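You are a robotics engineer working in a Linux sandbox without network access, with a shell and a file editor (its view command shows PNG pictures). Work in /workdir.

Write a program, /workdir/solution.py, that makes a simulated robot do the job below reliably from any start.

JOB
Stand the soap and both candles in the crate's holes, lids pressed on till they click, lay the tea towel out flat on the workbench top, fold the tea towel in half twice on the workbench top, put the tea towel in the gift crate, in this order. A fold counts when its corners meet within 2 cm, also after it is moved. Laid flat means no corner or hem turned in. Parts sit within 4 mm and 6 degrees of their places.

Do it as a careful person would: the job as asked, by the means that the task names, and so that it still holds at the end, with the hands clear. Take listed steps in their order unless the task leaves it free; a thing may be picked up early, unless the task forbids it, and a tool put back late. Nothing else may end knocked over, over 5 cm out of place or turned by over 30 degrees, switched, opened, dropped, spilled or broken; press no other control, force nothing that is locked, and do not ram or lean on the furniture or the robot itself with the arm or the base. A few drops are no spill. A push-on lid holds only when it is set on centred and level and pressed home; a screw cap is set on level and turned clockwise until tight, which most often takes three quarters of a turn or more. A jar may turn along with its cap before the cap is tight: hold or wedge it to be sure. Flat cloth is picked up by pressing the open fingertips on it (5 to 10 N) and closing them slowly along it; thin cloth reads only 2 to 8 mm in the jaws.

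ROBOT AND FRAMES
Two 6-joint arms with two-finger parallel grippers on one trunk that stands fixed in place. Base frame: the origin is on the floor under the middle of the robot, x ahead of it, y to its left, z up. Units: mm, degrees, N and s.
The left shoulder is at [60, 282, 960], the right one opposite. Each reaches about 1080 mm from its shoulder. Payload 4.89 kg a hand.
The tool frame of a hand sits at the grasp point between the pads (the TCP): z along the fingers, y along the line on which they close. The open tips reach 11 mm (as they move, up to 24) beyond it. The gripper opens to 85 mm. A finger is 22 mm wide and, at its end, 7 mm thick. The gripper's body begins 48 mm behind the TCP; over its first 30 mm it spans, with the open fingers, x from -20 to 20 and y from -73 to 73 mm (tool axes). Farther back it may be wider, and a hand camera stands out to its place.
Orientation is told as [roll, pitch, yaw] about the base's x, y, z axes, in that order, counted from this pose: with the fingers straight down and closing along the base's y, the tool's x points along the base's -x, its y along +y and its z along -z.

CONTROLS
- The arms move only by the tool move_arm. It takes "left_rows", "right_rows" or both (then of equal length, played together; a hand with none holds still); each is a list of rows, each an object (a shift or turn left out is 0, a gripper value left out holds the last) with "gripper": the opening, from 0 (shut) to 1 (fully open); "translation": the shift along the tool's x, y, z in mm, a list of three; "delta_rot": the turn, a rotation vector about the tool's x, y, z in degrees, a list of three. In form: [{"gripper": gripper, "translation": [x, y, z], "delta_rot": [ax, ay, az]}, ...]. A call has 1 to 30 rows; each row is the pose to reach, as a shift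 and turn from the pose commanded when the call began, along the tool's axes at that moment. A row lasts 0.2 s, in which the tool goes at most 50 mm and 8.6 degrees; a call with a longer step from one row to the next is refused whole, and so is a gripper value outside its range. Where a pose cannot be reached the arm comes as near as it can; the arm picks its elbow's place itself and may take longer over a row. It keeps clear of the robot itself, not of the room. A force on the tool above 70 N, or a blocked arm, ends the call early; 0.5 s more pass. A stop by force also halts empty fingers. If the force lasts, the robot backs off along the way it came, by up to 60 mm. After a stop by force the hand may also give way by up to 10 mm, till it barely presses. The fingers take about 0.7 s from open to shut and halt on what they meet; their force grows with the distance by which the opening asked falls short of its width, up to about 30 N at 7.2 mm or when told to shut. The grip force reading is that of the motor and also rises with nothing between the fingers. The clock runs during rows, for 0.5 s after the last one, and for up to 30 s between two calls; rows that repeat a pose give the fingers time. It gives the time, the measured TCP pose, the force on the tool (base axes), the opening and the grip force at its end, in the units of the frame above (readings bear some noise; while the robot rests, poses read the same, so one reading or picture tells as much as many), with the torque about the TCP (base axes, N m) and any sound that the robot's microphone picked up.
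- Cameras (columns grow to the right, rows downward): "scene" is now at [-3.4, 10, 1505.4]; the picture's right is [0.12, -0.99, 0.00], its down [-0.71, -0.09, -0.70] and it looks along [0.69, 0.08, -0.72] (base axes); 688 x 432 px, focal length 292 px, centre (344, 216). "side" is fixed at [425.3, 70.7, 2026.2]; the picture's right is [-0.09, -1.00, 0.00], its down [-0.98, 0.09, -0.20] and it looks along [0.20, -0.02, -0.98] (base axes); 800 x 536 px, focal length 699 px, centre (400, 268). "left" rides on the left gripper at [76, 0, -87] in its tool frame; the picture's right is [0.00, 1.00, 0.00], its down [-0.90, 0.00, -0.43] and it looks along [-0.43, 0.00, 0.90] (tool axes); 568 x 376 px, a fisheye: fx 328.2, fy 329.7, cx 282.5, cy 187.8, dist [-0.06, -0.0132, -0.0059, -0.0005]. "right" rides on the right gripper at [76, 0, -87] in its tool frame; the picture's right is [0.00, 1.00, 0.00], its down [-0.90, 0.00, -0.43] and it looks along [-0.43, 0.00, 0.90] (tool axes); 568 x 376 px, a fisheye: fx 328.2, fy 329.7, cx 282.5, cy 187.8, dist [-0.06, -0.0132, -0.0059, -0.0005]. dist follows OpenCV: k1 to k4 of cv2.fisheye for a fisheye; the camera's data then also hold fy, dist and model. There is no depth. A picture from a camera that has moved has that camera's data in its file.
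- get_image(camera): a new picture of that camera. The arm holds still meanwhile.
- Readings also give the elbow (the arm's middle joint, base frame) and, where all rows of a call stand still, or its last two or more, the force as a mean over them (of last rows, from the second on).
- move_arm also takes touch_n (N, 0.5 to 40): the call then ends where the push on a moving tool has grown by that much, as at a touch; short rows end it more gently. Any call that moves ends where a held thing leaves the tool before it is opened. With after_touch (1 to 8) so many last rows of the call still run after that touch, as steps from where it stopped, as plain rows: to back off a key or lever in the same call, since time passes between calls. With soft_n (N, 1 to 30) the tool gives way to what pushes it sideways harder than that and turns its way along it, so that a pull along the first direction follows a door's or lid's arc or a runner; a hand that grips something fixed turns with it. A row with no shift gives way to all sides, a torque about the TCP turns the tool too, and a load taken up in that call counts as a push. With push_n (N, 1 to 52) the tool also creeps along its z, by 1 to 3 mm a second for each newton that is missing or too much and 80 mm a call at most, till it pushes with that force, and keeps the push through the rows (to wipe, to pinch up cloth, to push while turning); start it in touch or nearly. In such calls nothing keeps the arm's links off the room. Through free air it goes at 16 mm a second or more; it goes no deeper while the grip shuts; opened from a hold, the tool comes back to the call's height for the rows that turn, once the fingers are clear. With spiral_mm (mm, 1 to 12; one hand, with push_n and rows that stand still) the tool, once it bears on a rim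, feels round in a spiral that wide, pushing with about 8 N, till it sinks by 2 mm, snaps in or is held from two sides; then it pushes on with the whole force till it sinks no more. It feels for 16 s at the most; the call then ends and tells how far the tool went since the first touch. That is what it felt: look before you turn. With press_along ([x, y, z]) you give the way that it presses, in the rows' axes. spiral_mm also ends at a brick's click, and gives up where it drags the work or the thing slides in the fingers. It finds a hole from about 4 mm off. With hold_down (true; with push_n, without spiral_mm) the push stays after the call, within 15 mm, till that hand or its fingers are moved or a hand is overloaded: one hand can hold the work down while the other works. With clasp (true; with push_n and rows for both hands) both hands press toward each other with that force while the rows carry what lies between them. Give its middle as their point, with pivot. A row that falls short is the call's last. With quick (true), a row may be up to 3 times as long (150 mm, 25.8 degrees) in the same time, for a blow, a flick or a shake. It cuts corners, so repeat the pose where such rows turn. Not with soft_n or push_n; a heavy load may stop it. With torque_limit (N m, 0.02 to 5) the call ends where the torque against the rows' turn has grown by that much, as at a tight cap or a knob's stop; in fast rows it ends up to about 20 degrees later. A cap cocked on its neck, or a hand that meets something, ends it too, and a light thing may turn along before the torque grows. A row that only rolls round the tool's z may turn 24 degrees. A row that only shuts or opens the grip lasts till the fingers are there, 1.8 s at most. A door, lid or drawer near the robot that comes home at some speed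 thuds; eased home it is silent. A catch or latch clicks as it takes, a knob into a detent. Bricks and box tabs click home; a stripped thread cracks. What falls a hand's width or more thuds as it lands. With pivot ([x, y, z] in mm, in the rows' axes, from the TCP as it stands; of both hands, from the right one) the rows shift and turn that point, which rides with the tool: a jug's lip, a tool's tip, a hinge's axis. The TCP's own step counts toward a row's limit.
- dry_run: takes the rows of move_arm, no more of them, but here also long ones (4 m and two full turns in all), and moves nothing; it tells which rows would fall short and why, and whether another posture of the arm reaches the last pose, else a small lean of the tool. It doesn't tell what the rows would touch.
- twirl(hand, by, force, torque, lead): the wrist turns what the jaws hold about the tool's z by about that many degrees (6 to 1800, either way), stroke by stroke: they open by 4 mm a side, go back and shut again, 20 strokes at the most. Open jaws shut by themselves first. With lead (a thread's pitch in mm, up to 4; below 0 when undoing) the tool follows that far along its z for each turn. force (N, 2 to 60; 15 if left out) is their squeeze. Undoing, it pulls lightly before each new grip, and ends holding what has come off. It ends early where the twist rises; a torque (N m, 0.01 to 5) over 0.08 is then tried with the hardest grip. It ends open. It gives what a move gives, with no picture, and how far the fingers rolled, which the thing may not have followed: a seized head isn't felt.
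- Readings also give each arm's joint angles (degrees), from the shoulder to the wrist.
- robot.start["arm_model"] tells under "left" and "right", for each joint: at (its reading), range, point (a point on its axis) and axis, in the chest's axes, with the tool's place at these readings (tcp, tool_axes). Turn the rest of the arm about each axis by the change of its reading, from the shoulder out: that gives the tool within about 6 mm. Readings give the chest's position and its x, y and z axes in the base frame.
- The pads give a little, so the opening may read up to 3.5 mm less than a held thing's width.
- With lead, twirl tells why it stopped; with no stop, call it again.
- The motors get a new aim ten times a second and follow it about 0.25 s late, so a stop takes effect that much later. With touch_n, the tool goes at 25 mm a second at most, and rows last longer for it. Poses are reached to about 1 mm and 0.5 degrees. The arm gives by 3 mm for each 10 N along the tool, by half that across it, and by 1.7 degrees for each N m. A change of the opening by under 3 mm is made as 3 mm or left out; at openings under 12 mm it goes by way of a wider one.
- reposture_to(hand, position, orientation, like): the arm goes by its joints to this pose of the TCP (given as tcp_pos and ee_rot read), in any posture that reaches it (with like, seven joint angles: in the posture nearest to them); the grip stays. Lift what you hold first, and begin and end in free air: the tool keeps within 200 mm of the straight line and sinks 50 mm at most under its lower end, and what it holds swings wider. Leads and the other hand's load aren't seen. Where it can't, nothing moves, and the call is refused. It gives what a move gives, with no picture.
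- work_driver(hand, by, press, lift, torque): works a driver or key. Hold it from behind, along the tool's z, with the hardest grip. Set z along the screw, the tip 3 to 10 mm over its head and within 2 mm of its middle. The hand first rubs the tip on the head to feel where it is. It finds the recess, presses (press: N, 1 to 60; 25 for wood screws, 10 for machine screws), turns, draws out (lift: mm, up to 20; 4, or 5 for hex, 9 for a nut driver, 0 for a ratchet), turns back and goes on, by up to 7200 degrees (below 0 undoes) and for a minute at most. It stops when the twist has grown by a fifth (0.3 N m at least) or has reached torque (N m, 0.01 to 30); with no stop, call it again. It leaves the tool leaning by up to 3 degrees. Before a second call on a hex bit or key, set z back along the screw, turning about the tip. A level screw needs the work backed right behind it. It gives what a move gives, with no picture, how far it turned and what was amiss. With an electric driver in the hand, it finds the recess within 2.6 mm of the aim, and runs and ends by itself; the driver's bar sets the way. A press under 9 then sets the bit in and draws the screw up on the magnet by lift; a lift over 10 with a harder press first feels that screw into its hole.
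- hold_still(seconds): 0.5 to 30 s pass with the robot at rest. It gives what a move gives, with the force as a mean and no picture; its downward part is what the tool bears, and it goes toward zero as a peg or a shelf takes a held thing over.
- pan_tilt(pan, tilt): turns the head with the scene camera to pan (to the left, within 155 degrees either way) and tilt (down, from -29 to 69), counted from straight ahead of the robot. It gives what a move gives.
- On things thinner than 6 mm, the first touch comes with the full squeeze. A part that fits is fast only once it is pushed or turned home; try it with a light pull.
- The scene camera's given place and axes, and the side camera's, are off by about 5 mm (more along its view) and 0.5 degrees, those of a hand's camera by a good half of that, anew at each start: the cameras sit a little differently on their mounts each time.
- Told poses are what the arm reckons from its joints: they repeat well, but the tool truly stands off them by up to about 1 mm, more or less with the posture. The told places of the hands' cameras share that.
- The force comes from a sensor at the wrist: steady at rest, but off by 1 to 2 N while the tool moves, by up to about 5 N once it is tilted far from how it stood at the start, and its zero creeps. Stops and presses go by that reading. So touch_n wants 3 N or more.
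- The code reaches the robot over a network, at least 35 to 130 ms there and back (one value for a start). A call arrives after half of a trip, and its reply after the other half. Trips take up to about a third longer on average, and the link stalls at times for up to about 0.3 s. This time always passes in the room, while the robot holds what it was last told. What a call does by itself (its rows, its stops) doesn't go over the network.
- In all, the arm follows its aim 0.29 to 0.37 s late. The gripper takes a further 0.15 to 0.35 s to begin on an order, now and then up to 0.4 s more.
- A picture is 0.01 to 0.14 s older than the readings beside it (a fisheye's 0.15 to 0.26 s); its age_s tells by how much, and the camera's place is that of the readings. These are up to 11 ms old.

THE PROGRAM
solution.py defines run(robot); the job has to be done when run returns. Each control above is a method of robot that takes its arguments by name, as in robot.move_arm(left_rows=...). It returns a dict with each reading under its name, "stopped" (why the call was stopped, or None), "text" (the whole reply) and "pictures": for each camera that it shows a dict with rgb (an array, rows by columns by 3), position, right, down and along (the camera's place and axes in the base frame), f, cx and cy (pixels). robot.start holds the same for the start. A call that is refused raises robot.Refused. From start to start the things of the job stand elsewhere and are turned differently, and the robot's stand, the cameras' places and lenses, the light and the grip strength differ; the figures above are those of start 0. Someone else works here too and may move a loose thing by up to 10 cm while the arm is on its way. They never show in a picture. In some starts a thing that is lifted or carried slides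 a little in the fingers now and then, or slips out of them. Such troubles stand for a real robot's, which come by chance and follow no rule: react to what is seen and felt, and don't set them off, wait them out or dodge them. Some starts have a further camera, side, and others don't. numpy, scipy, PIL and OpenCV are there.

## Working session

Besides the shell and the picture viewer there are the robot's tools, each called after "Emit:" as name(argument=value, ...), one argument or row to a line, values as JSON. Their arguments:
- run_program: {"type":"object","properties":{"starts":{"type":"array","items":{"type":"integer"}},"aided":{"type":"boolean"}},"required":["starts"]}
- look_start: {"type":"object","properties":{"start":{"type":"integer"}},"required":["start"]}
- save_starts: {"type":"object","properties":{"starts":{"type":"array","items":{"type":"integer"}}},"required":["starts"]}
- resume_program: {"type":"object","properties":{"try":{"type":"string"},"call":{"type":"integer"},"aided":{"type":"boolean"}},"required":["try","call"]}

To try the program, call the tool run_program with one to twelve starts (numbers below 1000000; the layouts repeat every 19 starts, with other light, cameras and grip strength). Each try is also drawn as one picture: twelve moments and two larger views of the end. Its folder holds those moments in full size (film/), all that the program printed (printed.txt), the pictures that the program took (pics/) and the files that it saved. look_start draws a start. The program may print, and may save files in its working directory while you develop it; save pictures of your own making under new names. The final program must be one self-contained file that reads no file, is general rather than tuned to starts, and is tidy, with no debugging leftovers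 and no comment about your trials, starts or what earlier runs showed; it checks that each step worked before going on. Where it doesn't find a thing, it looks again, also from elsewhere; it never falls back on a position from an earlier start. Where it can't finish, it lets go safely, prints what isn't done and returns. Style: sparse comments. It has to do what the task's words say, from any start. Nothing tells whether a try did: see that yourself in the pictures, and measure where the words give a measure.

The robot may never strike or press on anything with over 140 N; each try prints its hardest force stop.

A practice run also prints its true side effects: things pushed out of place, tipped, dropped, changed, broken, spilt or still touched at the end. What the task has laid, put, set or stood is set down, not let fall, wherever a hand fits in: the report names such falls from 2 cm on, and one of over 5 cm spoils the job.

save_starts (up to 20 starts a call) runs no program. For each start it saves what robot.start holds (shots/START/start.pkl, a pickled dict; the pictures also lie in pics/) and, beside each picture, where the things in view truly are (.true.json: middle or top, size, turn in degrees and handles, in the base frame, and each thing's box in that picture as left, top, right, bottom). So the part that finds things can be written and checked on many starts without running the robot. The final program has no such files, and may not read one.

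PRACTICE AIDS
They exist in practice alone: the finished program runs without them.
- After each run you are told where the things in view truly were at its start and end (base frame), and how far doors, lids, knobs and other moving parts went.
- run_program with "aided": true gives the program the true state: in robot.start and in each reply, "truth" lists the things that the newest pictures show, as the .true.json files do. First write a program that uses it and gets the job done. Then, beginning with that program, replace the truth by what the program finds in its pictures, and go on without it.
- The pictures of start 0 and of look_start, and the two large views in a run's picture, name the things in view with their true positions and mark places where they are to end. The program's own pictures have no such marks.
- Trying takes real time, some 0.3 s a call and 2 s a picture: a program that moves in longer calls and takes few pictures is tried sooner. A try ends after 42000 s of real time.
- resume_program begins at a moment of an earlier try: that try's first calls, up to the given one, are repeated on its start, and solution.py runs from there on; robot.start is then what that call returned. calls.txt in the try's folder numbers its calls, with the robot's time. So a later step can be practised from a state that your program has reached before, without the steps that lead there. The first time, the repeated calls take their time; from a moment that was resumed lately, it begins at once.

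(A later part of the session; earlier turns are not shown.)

```bash
cd /workdir; cat src/g_towel.py
```

```text
# ---------------------------------------------------------------- handling the towel

class ClothHands:
    """Pinches up the towel, carries it and sets it down."""

    def __init__(self, arms, packer):
        self.arms, self.packer, self.bench = arms, packer, arms.bench
        self.held = {}

    def left_end(self):
        return min(self.packer.crate.rim()[0][:, 1].min(), self.bench.right + 700)

    def cloth_in(self, shot):
        if shot is None:
            return None
        rim = self.packer.crate.box((0, 0), (160, 160), 0).rim(40)[0]
        shot.hide([at(xy, z) for xy in rim for z in (BENCH_TOP, Crate.RIM + 5)])
        for part in self.packer.packed():
            shot.hide(part.hull())
        cloth = Cloth(shot, self.bench)
        return cloth if cloth.found else None

    def see(self, hand, xy, away, yaw=0.0, spread=45):
        return self.cloth_in(self.arms.look(hand, at(xy, self.bench.top), away, yaw, spread, gap=0.0))

    def survey(self, away=520):
        """Looks over the free part of the bench, and from other places if the towel is not seen."""
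        front, right = self.bench.front, self.bench.right
        for hand, xy, far in (("right", (front + 190, self.left_end() - 290), away), ("right", (front + 190, right + 220), 400),
                              ("left", (front + 190, right + 480), 450)):
            self.packer.park(OTHER[hand])
            cloth = self.see(hand, xy, far, spread=15)
            if cloth:
                TW(self.arms, "survey", hand)
                return cloth
        raise Trouble("the towel was not found")

    def check_holds(self):
        if any(self.arms.gap(hand) < 1.0 for hand in self.held):
            raise Trouble("the towel slipped out")

    def pinch_pose(self, hand, corner, widest):
        """The most upright pose that pinches a corner with both fingertips on the bench, its opening and its turn."""
        options, pinches = [], corner.pinches()
        for k, (xy, way, width) in enumerate(pinches):
            askew = range(-widest, widest + 1, 15) if k == len(pinches) - 1 else (0,)
            for turn, flip, pitch in itertools.product(askew, (0, 180), (0, 10, -10, 20, -20, 30, -30, 40, -40)):
                r = tool(bearing(way) + turn + flip, pitch)
                options.append((50 * k + abs(turn) + 0.2 * flip + 0.7 * abs(pitch),
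                                tips_on(at(xy, self.bench.top + 3), r, width), r, width, turn + flip))
        costs, p, r, widths, turns = map(np.array, zip(*sorted(options, key=lambda option: option[0])))
        room = np.minimum(*(self.arms.room(hand, p + lift * UP, r, self.arms.pose(OTHER[hand])) for lift in (-6, 60)))
        for k in np.flatnonzero(room > 12)[:6]:
            if self.arms.route({hand: (p[k] + 60 * UP, r[k])}) is not None:
                return p[k], r[k], widths[k], turns[k]
        return None

    def take(self, hand, corner, widest=45):
        """Pinches up a corner, after a closer look at it; tells whether there is room for that."""
        arms = self.arms
        for _ in range(3):
            pose = self.pinch_pose(hand, corner, widest)
            if pose is None:
                LOG("no pose", corner.tip - [self.bench.front, self.bench.right], corner.inward)
                return False
            p, r, width, turn = pose
            arms.travel({hand: (p + 60 * UP, r, width)}, settle=3)
            cloth = self.cloth_in(arms.shot(hand))
            if cloth is None:
                raise Trouble("the towel is not where it was")
            near = [c for c in cloth.corners if c.true and dist(c.tip, corner.tip) < 25 and c.inward @ corner.inward > 0.5]
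            LOG("take", hand, corner.tip - [self.bench.front, self.bench.right], corner.true, width, turn, [(c.tip - corner.tip).round().tolist() for c in near])
            if not near:
                if np.linalg.norm(cloth.outline - corner.tip, axis=1).min() > 30:
                    raise Trouble("the towel is not where it was")
                break
            if corner.true and dist(near[0].tip, corner.tip) < 3 and near[0].edge @ corner.edge > 0.98:
                break
            corner = near[0]
        arms.move({hand: (p + 6 * UP, r)}, step=15)
        arms.fingers({hand: [width] * 4 + list(np.linspace(width, 0, 9)[1:])}, push_n=7)
        LOG("pinched", hand, arms.gap(hand))
        self.held[hand] = turn
        self.check_holds()
        return True

    def touch_poses(self, strokes):
        """For each hand the most upright turn in which its shut fingers can wipe from one point to another."""
        options = sorted((abs(pitch) + abs(roll) + 0.05 * abs(yaw), yaw, pitch, roll) for yaw in range(-90, 91, 30)
                         for pitch in (0, 10, 20, 30) for roll in (0, -15, 15, -30, 30))
        r = np.array([tool(0, pitch, roll) @ turned(UP, -yaw) for _, yaw, pitch, roll in options])
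        paths = {hand: np.array([[tips_on(at(xy, self.bench.top + z), each, 0.0) for each in r]
                                 for xy, z in ((start, 50), (start, 0), (end, 0), (end, 50))])
                 for hand, (start, end) in strokes.items()}
        fitting = {hand: np.flatnonzero(np.min([self.arms.room(hand, p, r) for p in path], axis=0) > 10)[:25]
                   for hand, path in paths.items()}
        for picks in sorted(itertools.product(*fitting.values()), key=sum):
            steps = [{hand: (paths[hand][i, k], r[k], 0.0) for hand, k in zip(strokes, picks)} for i in range(4)]
            if min(map(self.arms.clearance, steps)) > 10:
                return steps
        raise Trouble("there is no room to smooth the towel")

    def wipe(self, strokes, force=5.0):
        """Sets the fingertips on the cloth and draws it along."""
        arms = self.arms
        above, start, end, _ = self.touch_poses(strokes)
        arms.travel(above, settle=2)
        arms.move({hand: (p + 5 * UP, r) for hand, (p, r, _) in start.items()}, step=15)
        arms.fingers({hand: [0.0] * 5 for hand in strokes}, push_n=force)
        rows = arms.plan([{hand: (arms.pos(hand) + end[hand][0] - start[hand][0], arms.rot(hand)) for hand in strokes}], 6)
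        arms.play(rows + rows[-1:] * 2, push_n=force)
        LOG("wiped", [(arms.pos(h) - end[h][0]).round(1).tolist() for h in strokes], [arms.force(h).round().tolist() for h in strokes])
        arms.move({hand: (arms.pos(hand) + 45 * UP, arms.rot(hand)) for hand in strokes}, step=15)

    def grip(self, hand):
        return self.arms.pos(hand) + GRIP * self.arms.rot(hand)[:, 2]

    def holding(self, hand, point, inward, dip):
        """The pose that has the pinch at a point, with the held corner's cloth leading inward and dipping."""
        r = turned(at(normal(heading(inward)), 0), dip) @ tool(inward + self.held[hand])
        return np.asarray(point, float) - GRIP * r[:, 2], r

    def carry(self, waypoints, step=25.0, free_end=True, settle=0):
        arms = self.arms
        rows = arms.bend(arms.plan(waypoints, step, 7.0), free_end)
        if rows is None:
            raise Trouble("there is no room to carry the towel")
        rows = arms.plan(rows, 1.5 * step, 8.0)
        stopped = arms.play(rows + rows[-1:] * settle)
        if stopped:
            raise Trouble(stopped)
        self.check_holds()

    def both(self, x, y, height, span):
        """Both pinches in a line, with its middle at y."""
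        return {hand: self.holding(hand, [x, y + SIDE[hand] * span / 2, self.bench.top + height], -SIDE[hand] * 90, 10)
                for hand in HANDS}

    def shake(self, times):
        poses = {hand: self.arms.pose(hand) for hand in self.held}
        rows = [{hand: (p + lift * UP, r) for hand, (p, r) in poses.items()} for lift in [40, -40] * times + [0] * 5]
        if self.arms.is_clear(rows, 8.0):
            self.arms.play(rows, quick=True)
        self.check_holds()

    def put_down(self, *hands):
        """Lowers what the hands hold onto the bench, well away from its front edge, and lets go."""
        arms, bench = self.arms, self.bench
        for hand in hands:
            if arms.gap(hand) < 1.0 and hand in self.held:
                self.let_go(hand)
        hands = [hand for hand in hands if hand in self.held]
        if not hands:
            return
        grips = {hand: self.grip(hand) for hand in hands}
        if max(grip[2] for grip in grips.values()) > bench.top + 30:
            spots = {hand: [np.clip(grip[0], bench.front + 220, bench.front + 300),
                            np.clip(grip[1], bench.right + 100, self.left_end() - 50)] for hand, grip in grips.items()}
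            self.carry([{hand: (at(spots[hand], z) - GRIP * r[:, 2], r) for hand in hands
                         for z, r in [(grips[hand][2], arms.rot(hand)) if high else
                                      (bench.top + 20, stood_up(arms.rot(hand)))]} for high in (True, False)])
        self.let_go(*hands)

    def let_go(self, *hands):
        self.arms.fingers({hand: [15.0, 30.0, 45.0, 45.0] for hand in hands})
        for hand in hands:
            self.held.pop(hand, None)
            self.arms.rise(hand, 80, 20)


class Spreader(ClothHands):
    """Lays the towel out flat, to the right of the crate."""

    def take_any(self, cloth, attempt):
        """Gets the right hand on a true corner, or else on some end; draws the heap out if it lies too near the side."""
        corners = sorted((c for c in cloth.corners if c.true), key=lambda c: c.tip[0])
        if attempt % 3 < 2 and corners and self.take("right", corners[attempt % 3 % len(corners)], 90):
            return True
        rim = cloth.outline[cloth.real][::30]
        spots = [cloth.rim_at(tip) for tip in rim[np.argsort(-rim @ heading(90 + 25 * (attempt % 3)))][:8]]
        if cloth.middle[1] > self.bench.right + 200:
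            return any(self.take("right", spot, 90) for spot in spots)
        for hand, spot in ((hand, spot) for hand in ("right", "left") for spot in spots):
            self.packer.park(OTHER[hand])
            if self.take(hand, spot, 90):
                r = self.arms.rot(hand)
                self.carry([{hand: (at(xy, self.bench.top + z) - GRIP * r[:, 2], r)} for xy, z in (
                    (self.grip(hand), 25), ([self.bench.front + 220, self.bench.right + 430], 25))], 20)
                self.let_go(hand)
                break
        return False

    def hang(self):
        """Hangs the towel from the right hand; gives how far it hangs down."""
        arms, bench = self.arms, self.bench
        arms.rise("right", 50, 20)
        top = np.array([bench.front + 175, bench.right + 330, bench.top + 570])
        half = at((self.grip("right") + top) / 2, bench.top + 240)
        self.carry([{"right": self.holding("right", point, 90, 40)} for point in (half, top)], 30)
        self.shake(3)
        for yaw, pitch in ((-88, 52), (-80, 52), (-88, 40), (-75, 40)):
            r = tool(yaw, pitch)
            p = at(top[:2] - 370 * heading(yaw), bench.top + 270) - r @ CAMERA_AT
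            if arms.clearance({"left": (p, r)}) > 15 and arms.route({"left": (p, r)}) is not None:
                arms.travel({"left": (p, r, FULL_GAP)}, settle=4)
                end = hanging_end(arms.shot("left"), bench, top)
                TW(arms, "hang")
                LOG("end", None if end is None else end - [bench.front, bench.right, bench.top])
                self.packer.park("left")
                self.check_holds()
                if end is not None:
                    return top[2] - end[2]
        raise Trouble("the hanging towel was not seen")

    def trail(self, length):
        """Drags the hanging towel's lowest corner over the bench, so that it comes to lie open."""
        bench = self.bench
        x, y = bench.front + 175, self.left_end() - 80
        self.carry([{"right": self.holding("right", [x, y, bench.top + length + 40], 90, 40)}], 20, settle=5)
        self.carry([{"right": self.holding("right", [x, to, bench.top + length - down], 90, 40)}
                    for to, down in ((y - 60, 20), (y - 150, 80), (y - 260, 110), (bench.right + 140, 115))], 22)
        TW(self.arms, "trail")
        return np.array([x, bench.right + 330])

    def take_diagonal(self):
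        """From any hold of the right hand to a hand on each of two opposite corners."""
        for _ in range(3):
            length = self.hang()
            end = self.trail(length)
            hand = "left" if length > 455 else "right"
            if hand == "right":
                self.put_down("right")
            cloth = self.see(hand, end, 360)
            if cloth is None or not self.take(hand, cloth.end_toward(heading(90)), 60):
                raise Trouble("the towel's end was not found")
            if hand == "left":
                return
        raise Trouble("no corner of the towel was caught")

    def stretch(self):
        """Lifts both held corners and draws them apart till the cloth stays taut; gives the span."""
        arms, bench = self.arms, self.bench
        span = np.clip(dist(*map(self.grip, HANDS)), 370, 410) - 20
        for hand in HANDS:
            if arms.pos(hand)[2] < bench.top + 60:
                arms.rise(hand, 40, 20)
        self.carry([self.both(bench.front + 170, bench.right + 200 + span / 2, 350, span)], settle=2)
        way, last = unit(self.grip("left") - self.grip("right")), 0.0
        for _ in range(4):
            p, r = arms.pose("left")
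            taut = arms.move({"left": (p + (585 - dist(*map(self.grip, HANDS))) * way, r)}, step=4, touch_n=5)
            span = dist(*map(self.grip, HANDS))
            LOG("span", span, bool(taut), [arms.force(hand).round().tolist() for hand in HANDS], [arms.gap(h) for h in HANDS])
            if not taut:
                raise Trouble("the towel slipped out")
            arms.move({"left": (arms.pos("left") - 16 * way, r)})
            self.shake(2)
            if span < last + 8 or span > 520:
                break
            last = span
        return span

    def upper_half(self, y):
        """The side of the half that lies on top: it reaches farther to the front, and shows more of its print."""
        cloth = self.cloth_in(self.arms.shot("scene"))
        if cloth is None:
            return "right"
        fronts, inks = [], []
        for hand in HANDS:
            aside = SIDE[hand] * (cloth.view.y - y)
            half = cloth.mask & cloth.seen & (aside > 0) & (aside < 200)
            fronts.append(cloth.view.x[half & (aside > 50)].min(initial=self.bench.back))
            inks.append(np.clip(cloth.red[half] - 0.05, 0, 0.3).sum() + 1)
        LOG("halves", np.array(fronts) - self.bench.front, np.array(inks))
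        return "left" if fronts[1] - fronts[0] + 150 * (inks[0] - inks[1]) / sum(inks) > 12 else "right"

    def change_corner(self, span):
        """Lays the doubled towel down, and moves one hand on to the corner of its upper half."""
        front, y = self.bench.front, self.left_end() - 29 - span / 2
        self.carry([self.both(front + x, y + aside, height, span - 18)
                    for x, aside, height in ((50, 60, 320), (60, 40, 240), (160, 0, 150), (300, 0, 60))], 22, settle=2)
        hand = self.upper_half(y)
        TW(self.arms, "laid")
        self.put_down(hand)
        apex = np.array([front + 110, y + SIDE[hand] * 105])
        cloth = self.see(hand, apex + [20, 0], 330)
        corners = [c for c in (cloth.corners if cloth else []) if dist(c.tip, apex) < 100 and c.inward[0] > 0.3]
        LOG("apex", hand, [((c.tip - apex).round().tolist(), c.true) for c in corners])
        if not corners or not self.take(hand, min(corners, key=lambda c: dist(c.tip, apex) - 60 * c.true)):
            raise Trouble("the towel's corner was not found")

    def take_long_edge(self, cloth, nearest):
        """Takes both ends of a long edge that lies open across the bench; tells whether there is one."""
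        true = sorted((c for c in cloth.corners if c.true), key=lambda c: c.tip[1])
        pairs = [(a, b) for a, b in itertools.combinations(true, 2) if 370 < dist(a.tip, b.tip) < TOWEL_LONG + 12
                 and min(a.edge @ unit(b.tip - a.tip), b.edge @ unit(a.tip - b.tip), a.hem @ b.hem, unit(b.tip - a.tip)[1]) > 0.7]
        for right, left in sorted(pairs, key=lambda pair: pair[0].tip[0], reverse=not nearest):
            if self.pinch_pose("right", right, 15) and self.take("right", right, 15):
                if not self.take("left", left, 15):
                    raise Trouble("there is no room to take the towel")
                return True
        return False

    def lay(self, span):
        """Draws the hanging towel toward the robot and down, till its held edge hangs over the bench's front."""
        arms, front, y = self.arms, self.bench.front, self.left_end() - 300
        self.carry([self.both(front + 335, y, 320, span - 10)], 15, settle=5)
        TW(arms, "before")
        self.carry([self.both(front + x, y, height, span - 8)
                    for x, height in ((325, 275), (200, 165), (80, 50), (20, 22), (-14, 8))], 18, settle=2)
        arms.fingers({hand: [15.0, 30.0, 45.0, 45.0, 45.0] for hand in HANDS})
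        self.held.clear()
        self.carry([{hand: (arms.pos(hand) + [-20, 0, 70], arms.rot(hand)) for hand in HANDS}], 20)

    def draw_back(self, cloth):
        """Draws the open towel by its back corners till all of it lies on the bench."""
        strokes = {}
        for hand in HANDS:
            end = cloth.end_toward(heading(45 * SIDE[hand]))
            half = cloth.outline[SIDE[hand] * (cloth.outline[:, 1] - cloth.middle[1]) > 100]
            start = end.tip + 32 * end.inward
            strokes[hand] = start, start + [self.bench.front + 342 - half[:, 0].max(initial=end.tip[0]), 4 * SIDE[hand]]
        LOG("draw back", *[np.array(s) - [self.bench.front, self.bench.right] for s in strokes.values()])
        self.wipe(strokes)

    def overhangs(self, cloth):
        """Whether the towel lies open with its front edge over that of the bench."""
        at_front = cloth.outline[cloth.outline[:, 0] < self.bench.front + 9]
        return len(at_front) > 30 and np.ptp(cloth.outline[:, 1]) > 340 and cloth.outline[:, 0].max() < self.bench.front + 350

    def spread(self):
        """Works on the towel till it is seen to lie flat; gives its frame."""
        afresh = again = 0
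        for _ in range(14):
            try:
                cloth = self.survey()
                for _ in range(2):
                    if self.overhangs(cloth):
                        self.draw_back(cloth)
                        cloth = self.survey()
                frame = Frame(cloth)
                if frame.measures(TOWEL_SHORT, TOWEL_LONG, 11, 13) and max(frame.stray + 3, frame.blunt, frame.skew / 2) < 10:
                    return frame
                again += 1
                if again > 3 or not self.take_long_edge(cloth, again < 3):
                    afresh, again = afresh + 1, 0
                    if not self.take_any(cloth, afresh - 1):
                        continue
                    self.take_diagonal()
                span = self.stretch()
                if span > 490:
                    self.change_corner(span)
                    span = self.stretch()
                if not 340 < span < 490:
                    raise Trouble("the hands are not on a long edge")
                self.lay(span)
            except Trouble:
                TW(self.arms, "trouble")
                self.put_down(*self.held)
        raise Trouble("the towel could not be laid flat")
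```

```bash
cd /workdir; cat src/h_fold.py src/z_main.py dev/exp_common.py dev/lib.py dev/segcmp.py dev/tv.py dev/lg.sh dev/mk.sh
```

```text
# ---------------------------------------------------------------- folding the towel

class Line:
    """A line across the cloth, its ends named by the hands that take them; the cloth trails toward body."""

    def __init__(self, right, left, side=1):
        self.ends = {"right": np.asarray(right, float), "left": np.asarray(left, float)}
        self.middle, self.length = (self.ends["right"] + self.ends["left"]) / 2, dist(right, left)
        self.way, self.side = unit(self.ends["left"] - self.ends["right"]), side
        self.body, self.yaw = -side * normal(self.way), bearing(self.way)

    def moved(self, middle, yaw):
        half = self.length / 2 * heading(yaw)
        return Line(np.asarray(middle) - half, np.asarray(middle) + half, self.side)


@dataclasses.dataclass
class Drape:
    """How the cloth is pinched at a line, and how it hangs and is trailed down."""
    width: float
    free: float
    depth: float = 3.0
    shift: float = 0.0
    tilt: float = 0.0
    aside: float = 20.0
    stored: float = 24.0
    floor: float = 0.0
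    drag: float = 45.0
    clear: float = 25.0


FIRST_FOLD = Drape(width=48, free=TOWEL_LONG / 2 - 24)
SECOND_FOLD = Drape(width=80, free=TOWEL_SHORT / 2 - 24)
INTO_CRATE = Drape(width=62, free=112, depth=21, shift=31, tilt=7, aside=26, floor=6, drag=10, clear=90)


class Move:
    """Both hands on the ends of a line, each pinch closing across it, from there to a goal."""

    def __init__(self, drape, line, goal, dips, turns):
        self.drape, self.line, self.goal, self.dips, self.turns = drape, line, goal, dips, turns
        self.descent = None

    def poses(self, line, depth, z, tilt=0.0, gap=0.0, dips=None):
        """The poses with the fingertips that far toward the cloth's side, and tilted to point at it."""
        poses = {}
        for hand, dip, turn in zip(HANDS, dips or self.dips, self.turns):
            inward = -SIDE[hand] * line.way
            r = (turned(at(normal(line.body), 0), -tilt) @ turned(at(normal(inward), 0), dip)
                 @ tool(bearing(inward) + turn))
            xy = line.ends[hand] + self.drape.aside * inward + depth * line.body
            poses[hand] = tips_on(at(xy, BENCH_TOP + z), r, gap), r
        return poses

    def pinching(self, z, shift=0.0):
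        return self.poses(self.line, self.drape.depth + shift, z, self.drape.tilt, self.drape.width)

    def trailing(self, first_tilt, last_tilt, dips):
        """From hanging free down to the crease on the goal."""
        d = self.drape
        run = d.free + d.drag
        return [self.poses(self.goal, d.stored + ahead, d.floor + z, first_tilt + k * (last_tilt - first_tilt), 0.0, dips)
                for ahead, z, k in ((run, d.free + d.clear - d.floor, 0), (run - 12, d.free - 5, 0), (0.7 * run, 0.78 * d.free, 0.3),
                                    (0.3 * run, 0.4 * d.free, 0.7), (0.08 * run, 0.14 * d.free + 8, 1), (0, 10, 1))]

    def plan(self, arms):
        """Finds the descent with the most tilt at its end; gives that tilt, or None if the arms have no room."""
        def fit(steps):
            return all(arms.clearance(step) > 10 for step in steps)

        low, end = self.pinching(-2), self.poses(self.goal, 0, 0)
        if (not fit([low, self.pinching(60), self.pinching(-2, 30)])
                or any(abs(arms.swing_and_spin(hand, *low[hand], *end[hand])[1]) > 150 for hand in HANDS)):
            return None
        near = [(self.dips[0] + a, self.dips[1] + b) for a, b in ((0, 0), (10, 0), (0, 10), (-10, 0), (0, -10))]
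        for last, dips in itertools.product((35, 25, 15, 0), near):
            if fit([self.poses(self.goal, depth, self.drape.floor + z, last, 0.0, dips) for depth, z in ((24, 8), (0, 40))]):
                for first in (0, 12, 24, 36):
                    self.descent = self.trailing(first, last, dips)
                    if fit(self.descent):
                        self.info = first, last, dips
                        return last
        return None


class Folder(ClothHands):
    """Folds the towel by hanging it from a line through its middle and laying it down doubled."""

    DIPS = sorted(itertools.product(range(-30, 31, 10), repeat=2), key=lambda dips: math.hypot(*dips))

    def choose(self, drape, ways):
        """Of several lines with their goals, the move with the hands most nearly upright: its cost, and the move."""
        best = (np.inf, None)
        for dips, (k, (line, goal)) in itertools.product(self.DIPS, enumerate(ways)):
            for turns in itertools.product((0, 180), repeat=2):
                cost, move = 2 * k + math.hypot(*dips), Move(drape, line, goal, dips, turns)
                tilt = move.plan(self.arms) if cost < best[0] else None
                if tilt is not None:
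                    best = min(best, (cost + (35 - tilt) * (0.3 if drape.floor else 1.2), move), key=lambda option: option[0])
        return best

    def take_line(self, cloth, move):
        """Pinches the line's ends, the left one first."""
        arms, drape = self.arms, move.drape
        LOG("line", round(move.line.yaw), move.turns, move.dips, move.info)
        arms.travel({hand: (p, r, drape.width) for hand, (p, r) in move.pinching(60).items()}, settle=3)
        if not any(seen and seen.matches(cloth) for seen in (self.cloth_in(arms.shot(hand)) for hand in HANDS)):
            raise Trouble("the towel is not where it was")
        arms.move(move.pinching(16), step=15)
        for hand in HANDS:
            arms.press(hand, 10, 5)
            p, r = arms.pose(hand)
            rows = [{hand: (p + k * drape.shift * at(move.line.body, 0), r, (1 - k) * drape.width)} for k in np.arange(1, 13) / 12]
            arms.play(rows + rows[-1:] * 2, push_n=10, press_along=(r.T @ -UP).tolist())
            self.held[hand] = 0
            TW(arms, "pinch", "right")
        LOG("pinched", {hand: arms.gap(hand) for hand in HANDS}, [(arms.pos(h) - move.pinching(0)[h][0]).round().tolist() for h in HANDS])
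        self.check_holds()

    def lay_down(self, move):
        """Lifts the held cloth till it hangs free, and trails it down till its crease lies on the goal."""
        arms, drape = self.arms, move.drape
        self.carry([move.poses(move.line, drape.depth + drape.shift, z) for z in (30, drape.free + drape.clear)]
                   + move.descent[:1], 18, settle=8)
        TW(arms, "hung")
        LOG([arms.gap(hand) for hand in HANDS])
        self.carry(move.descent[1:], 14, free_end=False, settle=2)
        TW(arms, "down")
        arms.fingers({hand: [14.0, 26.0, 26.0] for hand in HANDS})
        self.held.clear()
        self.carry([{hand: (arms.pos(hand) + at(-out * move.goal.body, up + 2 * drape.floor), arms.rot(hand)) for hand in HANDS}
                    for out, up in ((30, 16), (40, 70))], 8)

    def shift(self, frame, drape, ways):
        move = self.choose(drape, ways)[1]
        if move is None:
            raise Trouble("there is no room to move the towel")
        for hand in HANDS:
            self.packer.park(hand)
        self.take_line(frame.cloth, move)
        self.lay_down(move)

    def fold_once(self, frame):
        lines = {0: Line(frame.middle(3), frame.middle(1)), 180: Line(frame.middle(1), frame.middle(3), -1)}
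        self.shift(frame, FIRST_FOLD, [(line, line.moved([self.bench.front + 178, self.bench.right + y], yaw))
                                       for y in (500, 460, 420) for yaw, line in lines.items()])
        frame = Frame(self.survey(460))
        if not frame.measures(TOWEL_SHORT, TOWEL_LONG / 2, 16, 20):
            raise Trouble("the corners of the first fold do not meet")
        return frame

    def fold_again(self, frame):
        line = Line(frame.middle(0), frame.middle(2))
        self.shift(frame, SECOND_FOLD, [(line, line.moved([self.bench.front + 80, self.bench.right + 330], 90))])
        frame = Frame(self.survey(400))
        if not frame.measures(TOWEL_SHORT / 2, TOWEL_LONG / 2, 22, 28):
            raise Trouble("the corners of the second fold do not meet")
        return frame

    def way_into(self, line, crate):
        """The towel's line with its goal in a crate, which is taken to stand there from now on."""
        self.packer.crate, room = crate, crate.compartment()
        self.bench.loose = crate.walls() + self.packer.packed()
        yaw = line.yaw + wrap(room.yaw - line.yaw, 180)
        return [(line, line.moved(room.xy + 70 * heading(yaw + 90), yaw))]

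    def put_in_crate(self, frame):
        """Takes the folded towel by its second crease, which holds all layers, and lays it in the compartment."""
        packer, line = self.packer, Line(frame.corners[0], frame.corners[3])
        crate = packer.crate
        spare = crate.rim()[0][:, 1].min() - frame.corners[:, 1].max() - 50
        spots = (Crate(crate.xy - [0, by], crate.yaw) for by in (0, 50, 100, 150) if by < spare)
        spot = next((spot for spot in spots if self.choose(INTO_CRATE, self.way_into(line, spot))[0] < 16), crate)
        LOG("bring", spot.xy - crate.xy)
        packer.crate = crate
        packer.park("right")
        packer.slide_crate(spot, 20)
        self.shift(frame, INTO_CRATE, self.way_into(line, packer.crate))
        packer.park("right")
        TW(self.arms, "packed", packer.look_at_crate().hand)


# ---------------------------------------------------------------- the job

class Job:
    def __init__(self, arms):
        self.arms, self.packer = arms, Packer(arms)
        self.hands, self.home = None, None
        self.left_to_do = ["lay the towel out flat", "fold the towel twice", "put the towel in the crate"]

    def fold_towel(self):
        spreader, folder = Spreader(self.arms, self.packer), Folder(self.arms, self.packer)
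        for _ in range(3):
            self.hands = spreader
            frame = spreader.spread()
            self.left_to_do[:-2] = []
            self.hands = folder
            try:
                frame = folder.fold_again(folder.fold_once(frame))
            except Trouble:
                folder.put_down(*folder.held)
                continue
            self.left_to_do[:-1] = []
            folder.put_in_crate(frame)
            self.left_to_do = []
            return

    def do(self):
        packer = self.packer
        packer.find_room()
        packer.pack()
        packer.look_at_crate()
        self.home = packer.crate
        packer.make_room(640)
        LOG("STATE", keep(self.arms, packer, home=[*self.home.xy.round(1).tolist(), round(float(self.home.yaw), 1)]))
        self.fold_towel()

    def tidy_up(self):
        if self.hands:
            self.hands.put_down(*self.hands.held)
        if self.home:
            self.packer.park("right")
            self.packer.slide_crate(self.home, 10)
        if self.arms.bench:
            self.packer.park("left")


def run(robot):
    job = Job(Arms(robot))
    for step in (job.do, job.tidy_up):
        try:
            step()
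        except Trouble as trouble:
            print("Stopped:", trouble)
    for item in job.packer.undone() + job.left_to_do:
        print("Not done:", item)
import time
ARMS=[]
def LOG(*a):
    f=lambda v: np.round(v,1).tolist() if isinstance(v,(np.ndarray,float,np.floating)) else v
    print('%.0f'%ARMS[0].state.get('t',0),'c%d'%ARMS[0].n,*[f(v) for v in a],file=open('log.txt','a'))
_init=Trouble.__init__
def _logged(self,*a): _init(self,*a); LOG('TROUBLE',*a)
Trouble.__init__=_logged
class XArms(Arms):
    dt=0;n=0
    def __init__(self,robot): super().__init__(robot); ARMS.append(self)
    def call(self,name,**kw):
        t=time.time(); o=super().call(name,**kw); self.dt=time.time()-t
        self.n=getattr(self,'n',0)+1
        return o
    def shot(self,camera):
        sh=super().shot(camera)
        self.n+=1; self.k=self.n
        import pickle
        pickle.dump((sh,getattr(self,'bench',None)),open('shot%03d.pkl'%self.k,'wb')) if 0 else pickle.dump(dict(sh=dict(sh.__dict__),bench=self.bench and (self.bench.front,self.bench.right)),open('shot%03d.pkl'%self.k,'wb'))
        return sh
    def show(s,tag,hs=HANDS):
        o=s.state
        print(tag,'t',o.get('t'),'real %.0f'%s.dt,('STOP '+o['stopped'][:70]) if o.get('stopped') else '',*[(h[0],o[h+'_tcp_pos'],o[h+'_wrist_force'],o[h+'_finger_gap']) for h in hs],flush=True)
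    def tw(s,cam='scene',tag=''):
        o=s.robot.get_image(camera=cam)
        t=[t for t in o['truth'] if t['name']=='tea towel']
        if t: print('   towel',tag,str(t[0]['own_corners']).replace('.0',''),t[0]['lies_open'],t[0]['top_z'],flush=True)
        return np.array(t[0]['own_corners']) if t else None
def setup(robot):
    a=XArms(robot)
    T=robot.start.get('truth') or []
    if not any(t['name']=='workbench top' for t in T): T=robot.get_image(camera='scene')['truth']
    b=[t for t in T if t['name']=='workbench top'][0]
    a.bench=Bench(b['top'][0]-229.5,b['top'][1]-590,740.0)
    a.truth=T
    return a
def lean_for(a,hand,p,yaws,pitches=(0,10,-10,20,-20,30,-30,40,-40,50),margin=15,alone=True):
    for pt in pitches:
        for y in yaws:
            if a.clearance({hand:(p,tool(y,pt))},alone)>margin: return y,pt
    raise Trouble('no lean %s %s %s'%(hand,p,yaws))
def tcp_for(xy,z,R,gap):
    """TCP so that the tips' lowest edge is at xy,z"""
    x=R[:,0]; e=-11*x*np.clip(x[2]/0.15,-1,1)
    return at(xy,z)-tip_reach(gap)*R[:,2]-e
def pinch(a,hand,xy,R,g=55,push=7,pics=True,n=8):
    p=tcp_for(xy,743,R,g)
    a.move({hand:(p+[0,0,60],R,g)})
    if pics: a.tw(hand)
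    a.move({hand:(p,R,g)},step=20)
    a.fingers({hand:[g]*3+list(np.linspace(g,0,n+1)[1:])},push_n=push); a.show('pinched',[hand])
    if pics: a.tw(hand)
CAM_AT=np.array([76.0,0,-87]); CAM_AX=np.array([-0.4307,0,0.9025])
def look_pose(target,d,yaw,pitch):
    R=tool(yaw,pitch); return np.asarray(target,float)-R@(CAM_AT+d*CAM_AX),R
def thing(T,name): return [t for t in T if t['name']==name and 'centre' in t]
def TW(a,tag,cam='scene'):
    o=a.robot.get_image(camera=cam); a.n+=1
    cv2.imwrite('v%03d_%s.jpg'%(a.n,tag),o['pictures'][cam]['rgb'][:,:,::-1])
    t=[t for t in o.get('truth',[]) if t['name']=='tea towel']
    B=a.bench
    if t: LOG('TW',tag,(np.array(t[0]['own_corners'])-[B.front,B.right,740]).round().astype(int).tolist(),t[0]['lies_open'],t[0]['top_z']-740)
    return np.array(t[0]['own_corners'])[:,:2] if t else None
def keep(a,P,**kw):
    import pickle
    return dict(bench=(float(a.bench.front),float(a.bench.right)),crate=np.round([*P.crate.xy,P.crate.yaw],1).tolist(),mounts={h:m.round(2).tolist() for h,m in a.mounts.items()},**kw)
def guarded(f):
    def run(robot):
        try: f(robot)
        except Exception as e:
            import traceback
            LOG('CRASH',repr(e)[:200],' '.join('%s:%d'%(q.name,q.lineno) for q in traceback.extract_tb(e.__traceback__)))
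    return run
def restore(robot,st,n=0):
    a=XArms(robot); a.n=n; a.bench=Bench(*st['bench'],740.0); a.mounts={h:np.array(m) for h,m in st['mounts'].items()}
    P=Packer(a); P.crate=Crate(st['crate'][:2],st['crate'][2]); a.bench.loose=P.crate.walls()
    return a,P
import glob,json,pickle,sys,os
sys.path.insert(0,'/workdir/dev')
exec(''.join(open(f).read() for f in sorted(glob.glob('/workdir/src/[a-z]_*.py'))))
from room import things
def rot_of(r): return Rotation.from_euler('xyz',r,degrees=True).as_matrix()@FINGERS_DOWN
def start_shot(s,cam):
    st=pickle.load(open(f'/workdir/shots/{s}/start.pkl','rb'))
    poses={h:(np.array(st[h+'_tcp_pos']),rot_of(st[h+'_ee_rot'])) for h in HANDS}
    return Shot(st['pictures'][cam],poses,{h:st[h+'_finger_gap'] for h in HANDS},cam if cam in HANDS else None)
def true_bench(s):
    b=[t for t in things(s%19) if t['name']=='workbench top'][0]['top']
    return Bench(b[0]-229.5,b[1]-590,740.0)
def file_shot(path,gap=85):
    c=json.load(open(path.replace('.png','.json'))); c['rgb']=cv2.imread(path)[:,:,::-1].copy()
    cam=path.split('_')[-1][:-4]
    if cam not in HANDS: return Shot(c)
    A=np.column_stack([c[k] for k in('right','down','along')]); M=np.array([[0,1,0],[-.9025,0,-.4307],[-.4307,0,.9025]]).T
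    R=A@M.T; p=np.array(c['position'])-R@[76,0,-87]
    return Shot(c,{cam:(p,R)},{cam:gap},cam)
def draw_cloth(cl,marks=(),ymax=760):
    v=cl.view; im=v.rgb.clip(0,255).astype(np.uint8).copy(); im[~cl.seen]//=2
    f=lambda p:tuple(int(round(t)) for t in ((np.array(p[:2])-v.low)/v.step)[::-1])
    if cl.found:
        for p,r in zip(cl.outline[::2],cl.real[::2]): cv2.circle(im,f(p),0,(0,160,0) if r else (255,0,255))
        for c in cl.corners:
            cv2.circle(im,f(c.tip),5,(0,0,255) if c.true else (255,255,0),1)
            if c.true:
                cv2.line(im,f(c.tip),f(c.tip+c.hem*c.hem_run),(255,0,0)); cv2.line(im,f(c.tip),f(c.tip+c.edge*c.edge_run),(0,0,255))
    for m in marks: cv2.drawMarker(im,f(m),(0,255,255),0,8)
    return np.ascontiguousarray(im[:,:ymax][::-1,::-1])
def sheet(ims,cols,path='/workdir/viz/m.png',labels=None,scale=1):
    h=max(i.shape[0] for i in ims);w=max(i.shape[1] for i in ims)
    W=np.zeros((h*((len(ims)+cols-1)//cols),w*min(cols,len(ims)),3),np.uint8)
    for k,i in enumerate(ims):
        W[k//cols*h:k//cols*h+i.shape[0],k%cols*w:k%cols*w+i.shape[1]]=i
        if labels: cv2.putText(W,str(labels[k]),(k%cols*w+4,k//cols*h+18),0,0.55/min(scale,1),(0,255,255),1 if scale>0.7 else 2)
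    if scale!=1: W=cv2.resize(W,None,fx=scale,fy=scale,interpolation=cv2.INTER_AREA if scale<1 else cv2.INTER_CUBIC)
    cv2.imwrite(path,W[:,:,::-1])
def saved(run,k):
    d=pickle.load(open(f'/workdir/runs/{run}/shot{k:03d}.pkl','rb')); sh=Shot.__new__(Shot); sh.__dict__.update(d['sh']); sh._clear=sh._layers=None
    return sh,(Bench(*d['bench'],740.0) if d['bench'] else None)
def true_crate(s):
    c=[t for t in things(s%19) if t['name']=='gift crate' and 'centre' in t][0]; return Crate(c['centre'][:2],c['yaw'])
from lib import *
import re,time
g=dict(globals()); exec(open('/tmp/f_old.py').read(),g); Old=g['Cloth']
def towel_shots(pat):
    for f in sorted(glob.glob(f'/workdir/runs/{pat}/log.txt')):
        run=f.split('/')[-2]; log=open(f).read()
        m=re.search(r'c(\d+) STATE (.*)',log)
        if not m: continue
        st=eval(m.group(2)); crate=Crate(st['crate'][:2],st['crate'][2])
        skip={int(k) for k in re.findall(r' c(\d+) slide',log)}|{int(k)-1 for k in re.findall(r' c(\d+) TW hang',log)}
        for p in sorted(glob.glob(f'/workdir/runs/{run}/shot*.pkl')):
            k=int(p[-7:-4])
            if k>int(m.group(1)) and k not in skip:
                sh,B=saved(run,k)
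                rim=crate.box((0,0),(160,160),0).rim(40)[0]; sh.hide([at(xy,z) for xy in rim for z in (740,800)])
                yield run,k,sh,B
if __name__=='__main__':
  ims=[];L=[];n=0;t0=time.time();steps=[];cnt={}
  for run,k,sh,B in towel_shots(sys.argv[1]):
    a,b=Old(sh,B),Cloth(sh,B); n+=1
    steps.append((round(float(getattr(b,'step',0)),2),int(b.found)))
    ma,mb=[(c.mask&c.seen) if c.found else np.zeros(c.seen.shape,bool) for c in(a,b)]
    cnt[a.found,b.found]=cnt.get((a.found,b.found),0)+1
    if (ma^mb).sum()>600 :
        ims+=[draw_cloth(a)[-420:,-720:],draw_cloth(b)[-420:,-720:]];L+=[run[9:]+' %d'%k,'%.2f'%steps[-1][0]]
  print(n,len(ims)//2,time.time()-t0,cnt, sorted(s for s,f in steps if f)[:10],sorted(s for s,f in steps if not f)[-10:])
  pickle.dump((ims,L),open('/tmp/cmp%s.pkl'%sys.argv[2],'wb'))
from lib import *
import re
# tv.py cols scale run:k,k -> top view of the shot just before call k, with the outline and the true corners
ims=[];L=[]
for a in sys.argv[3:]:
    run,ks=a.split(':')
    have=sorted(int(f[-7:-4]) for f in glob.glob(f'/workdir/runs/{run}/shot*.pkl'))
    log=open(f'/workdir/runs/{run}/log.txt').read()
    for k in ks.split(','):
        k=int(k); j=max(h for h in have if h<=k)
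        sh,B=saved(run,j)
        m=re.search(r' c%d TW \w+ (\[\[.*\]\])'%k,log)
        marks=[np.array(c[:2])+[B.front,B.right] for c in eval(m.group(1))] if m else []
        ims+= [draw_cloth(Cloth(sh,B),marks)[-410:,-680:]]; L+=[run[4:]+' %d'%j]
sheet(ims,int(sys.argv[1]),labels=L,scale=float(sys.argv[2]))
for d in "$@"; do echo == $d; grep -v "STATE\| room \| slid" runs/$d/log.txt | sed 's/\.0\b//g; s/, /,/g' | cut -c1-${W:-150} | tail -n ${N:-60}; done
#!/bin/bash
# experiment build: mk.sh < body
cd /workdir; cat $(ls src/[a-y]_*.py) dev/exp_common.py - > solution.py; python3 -m py_compile solution.py; date
```

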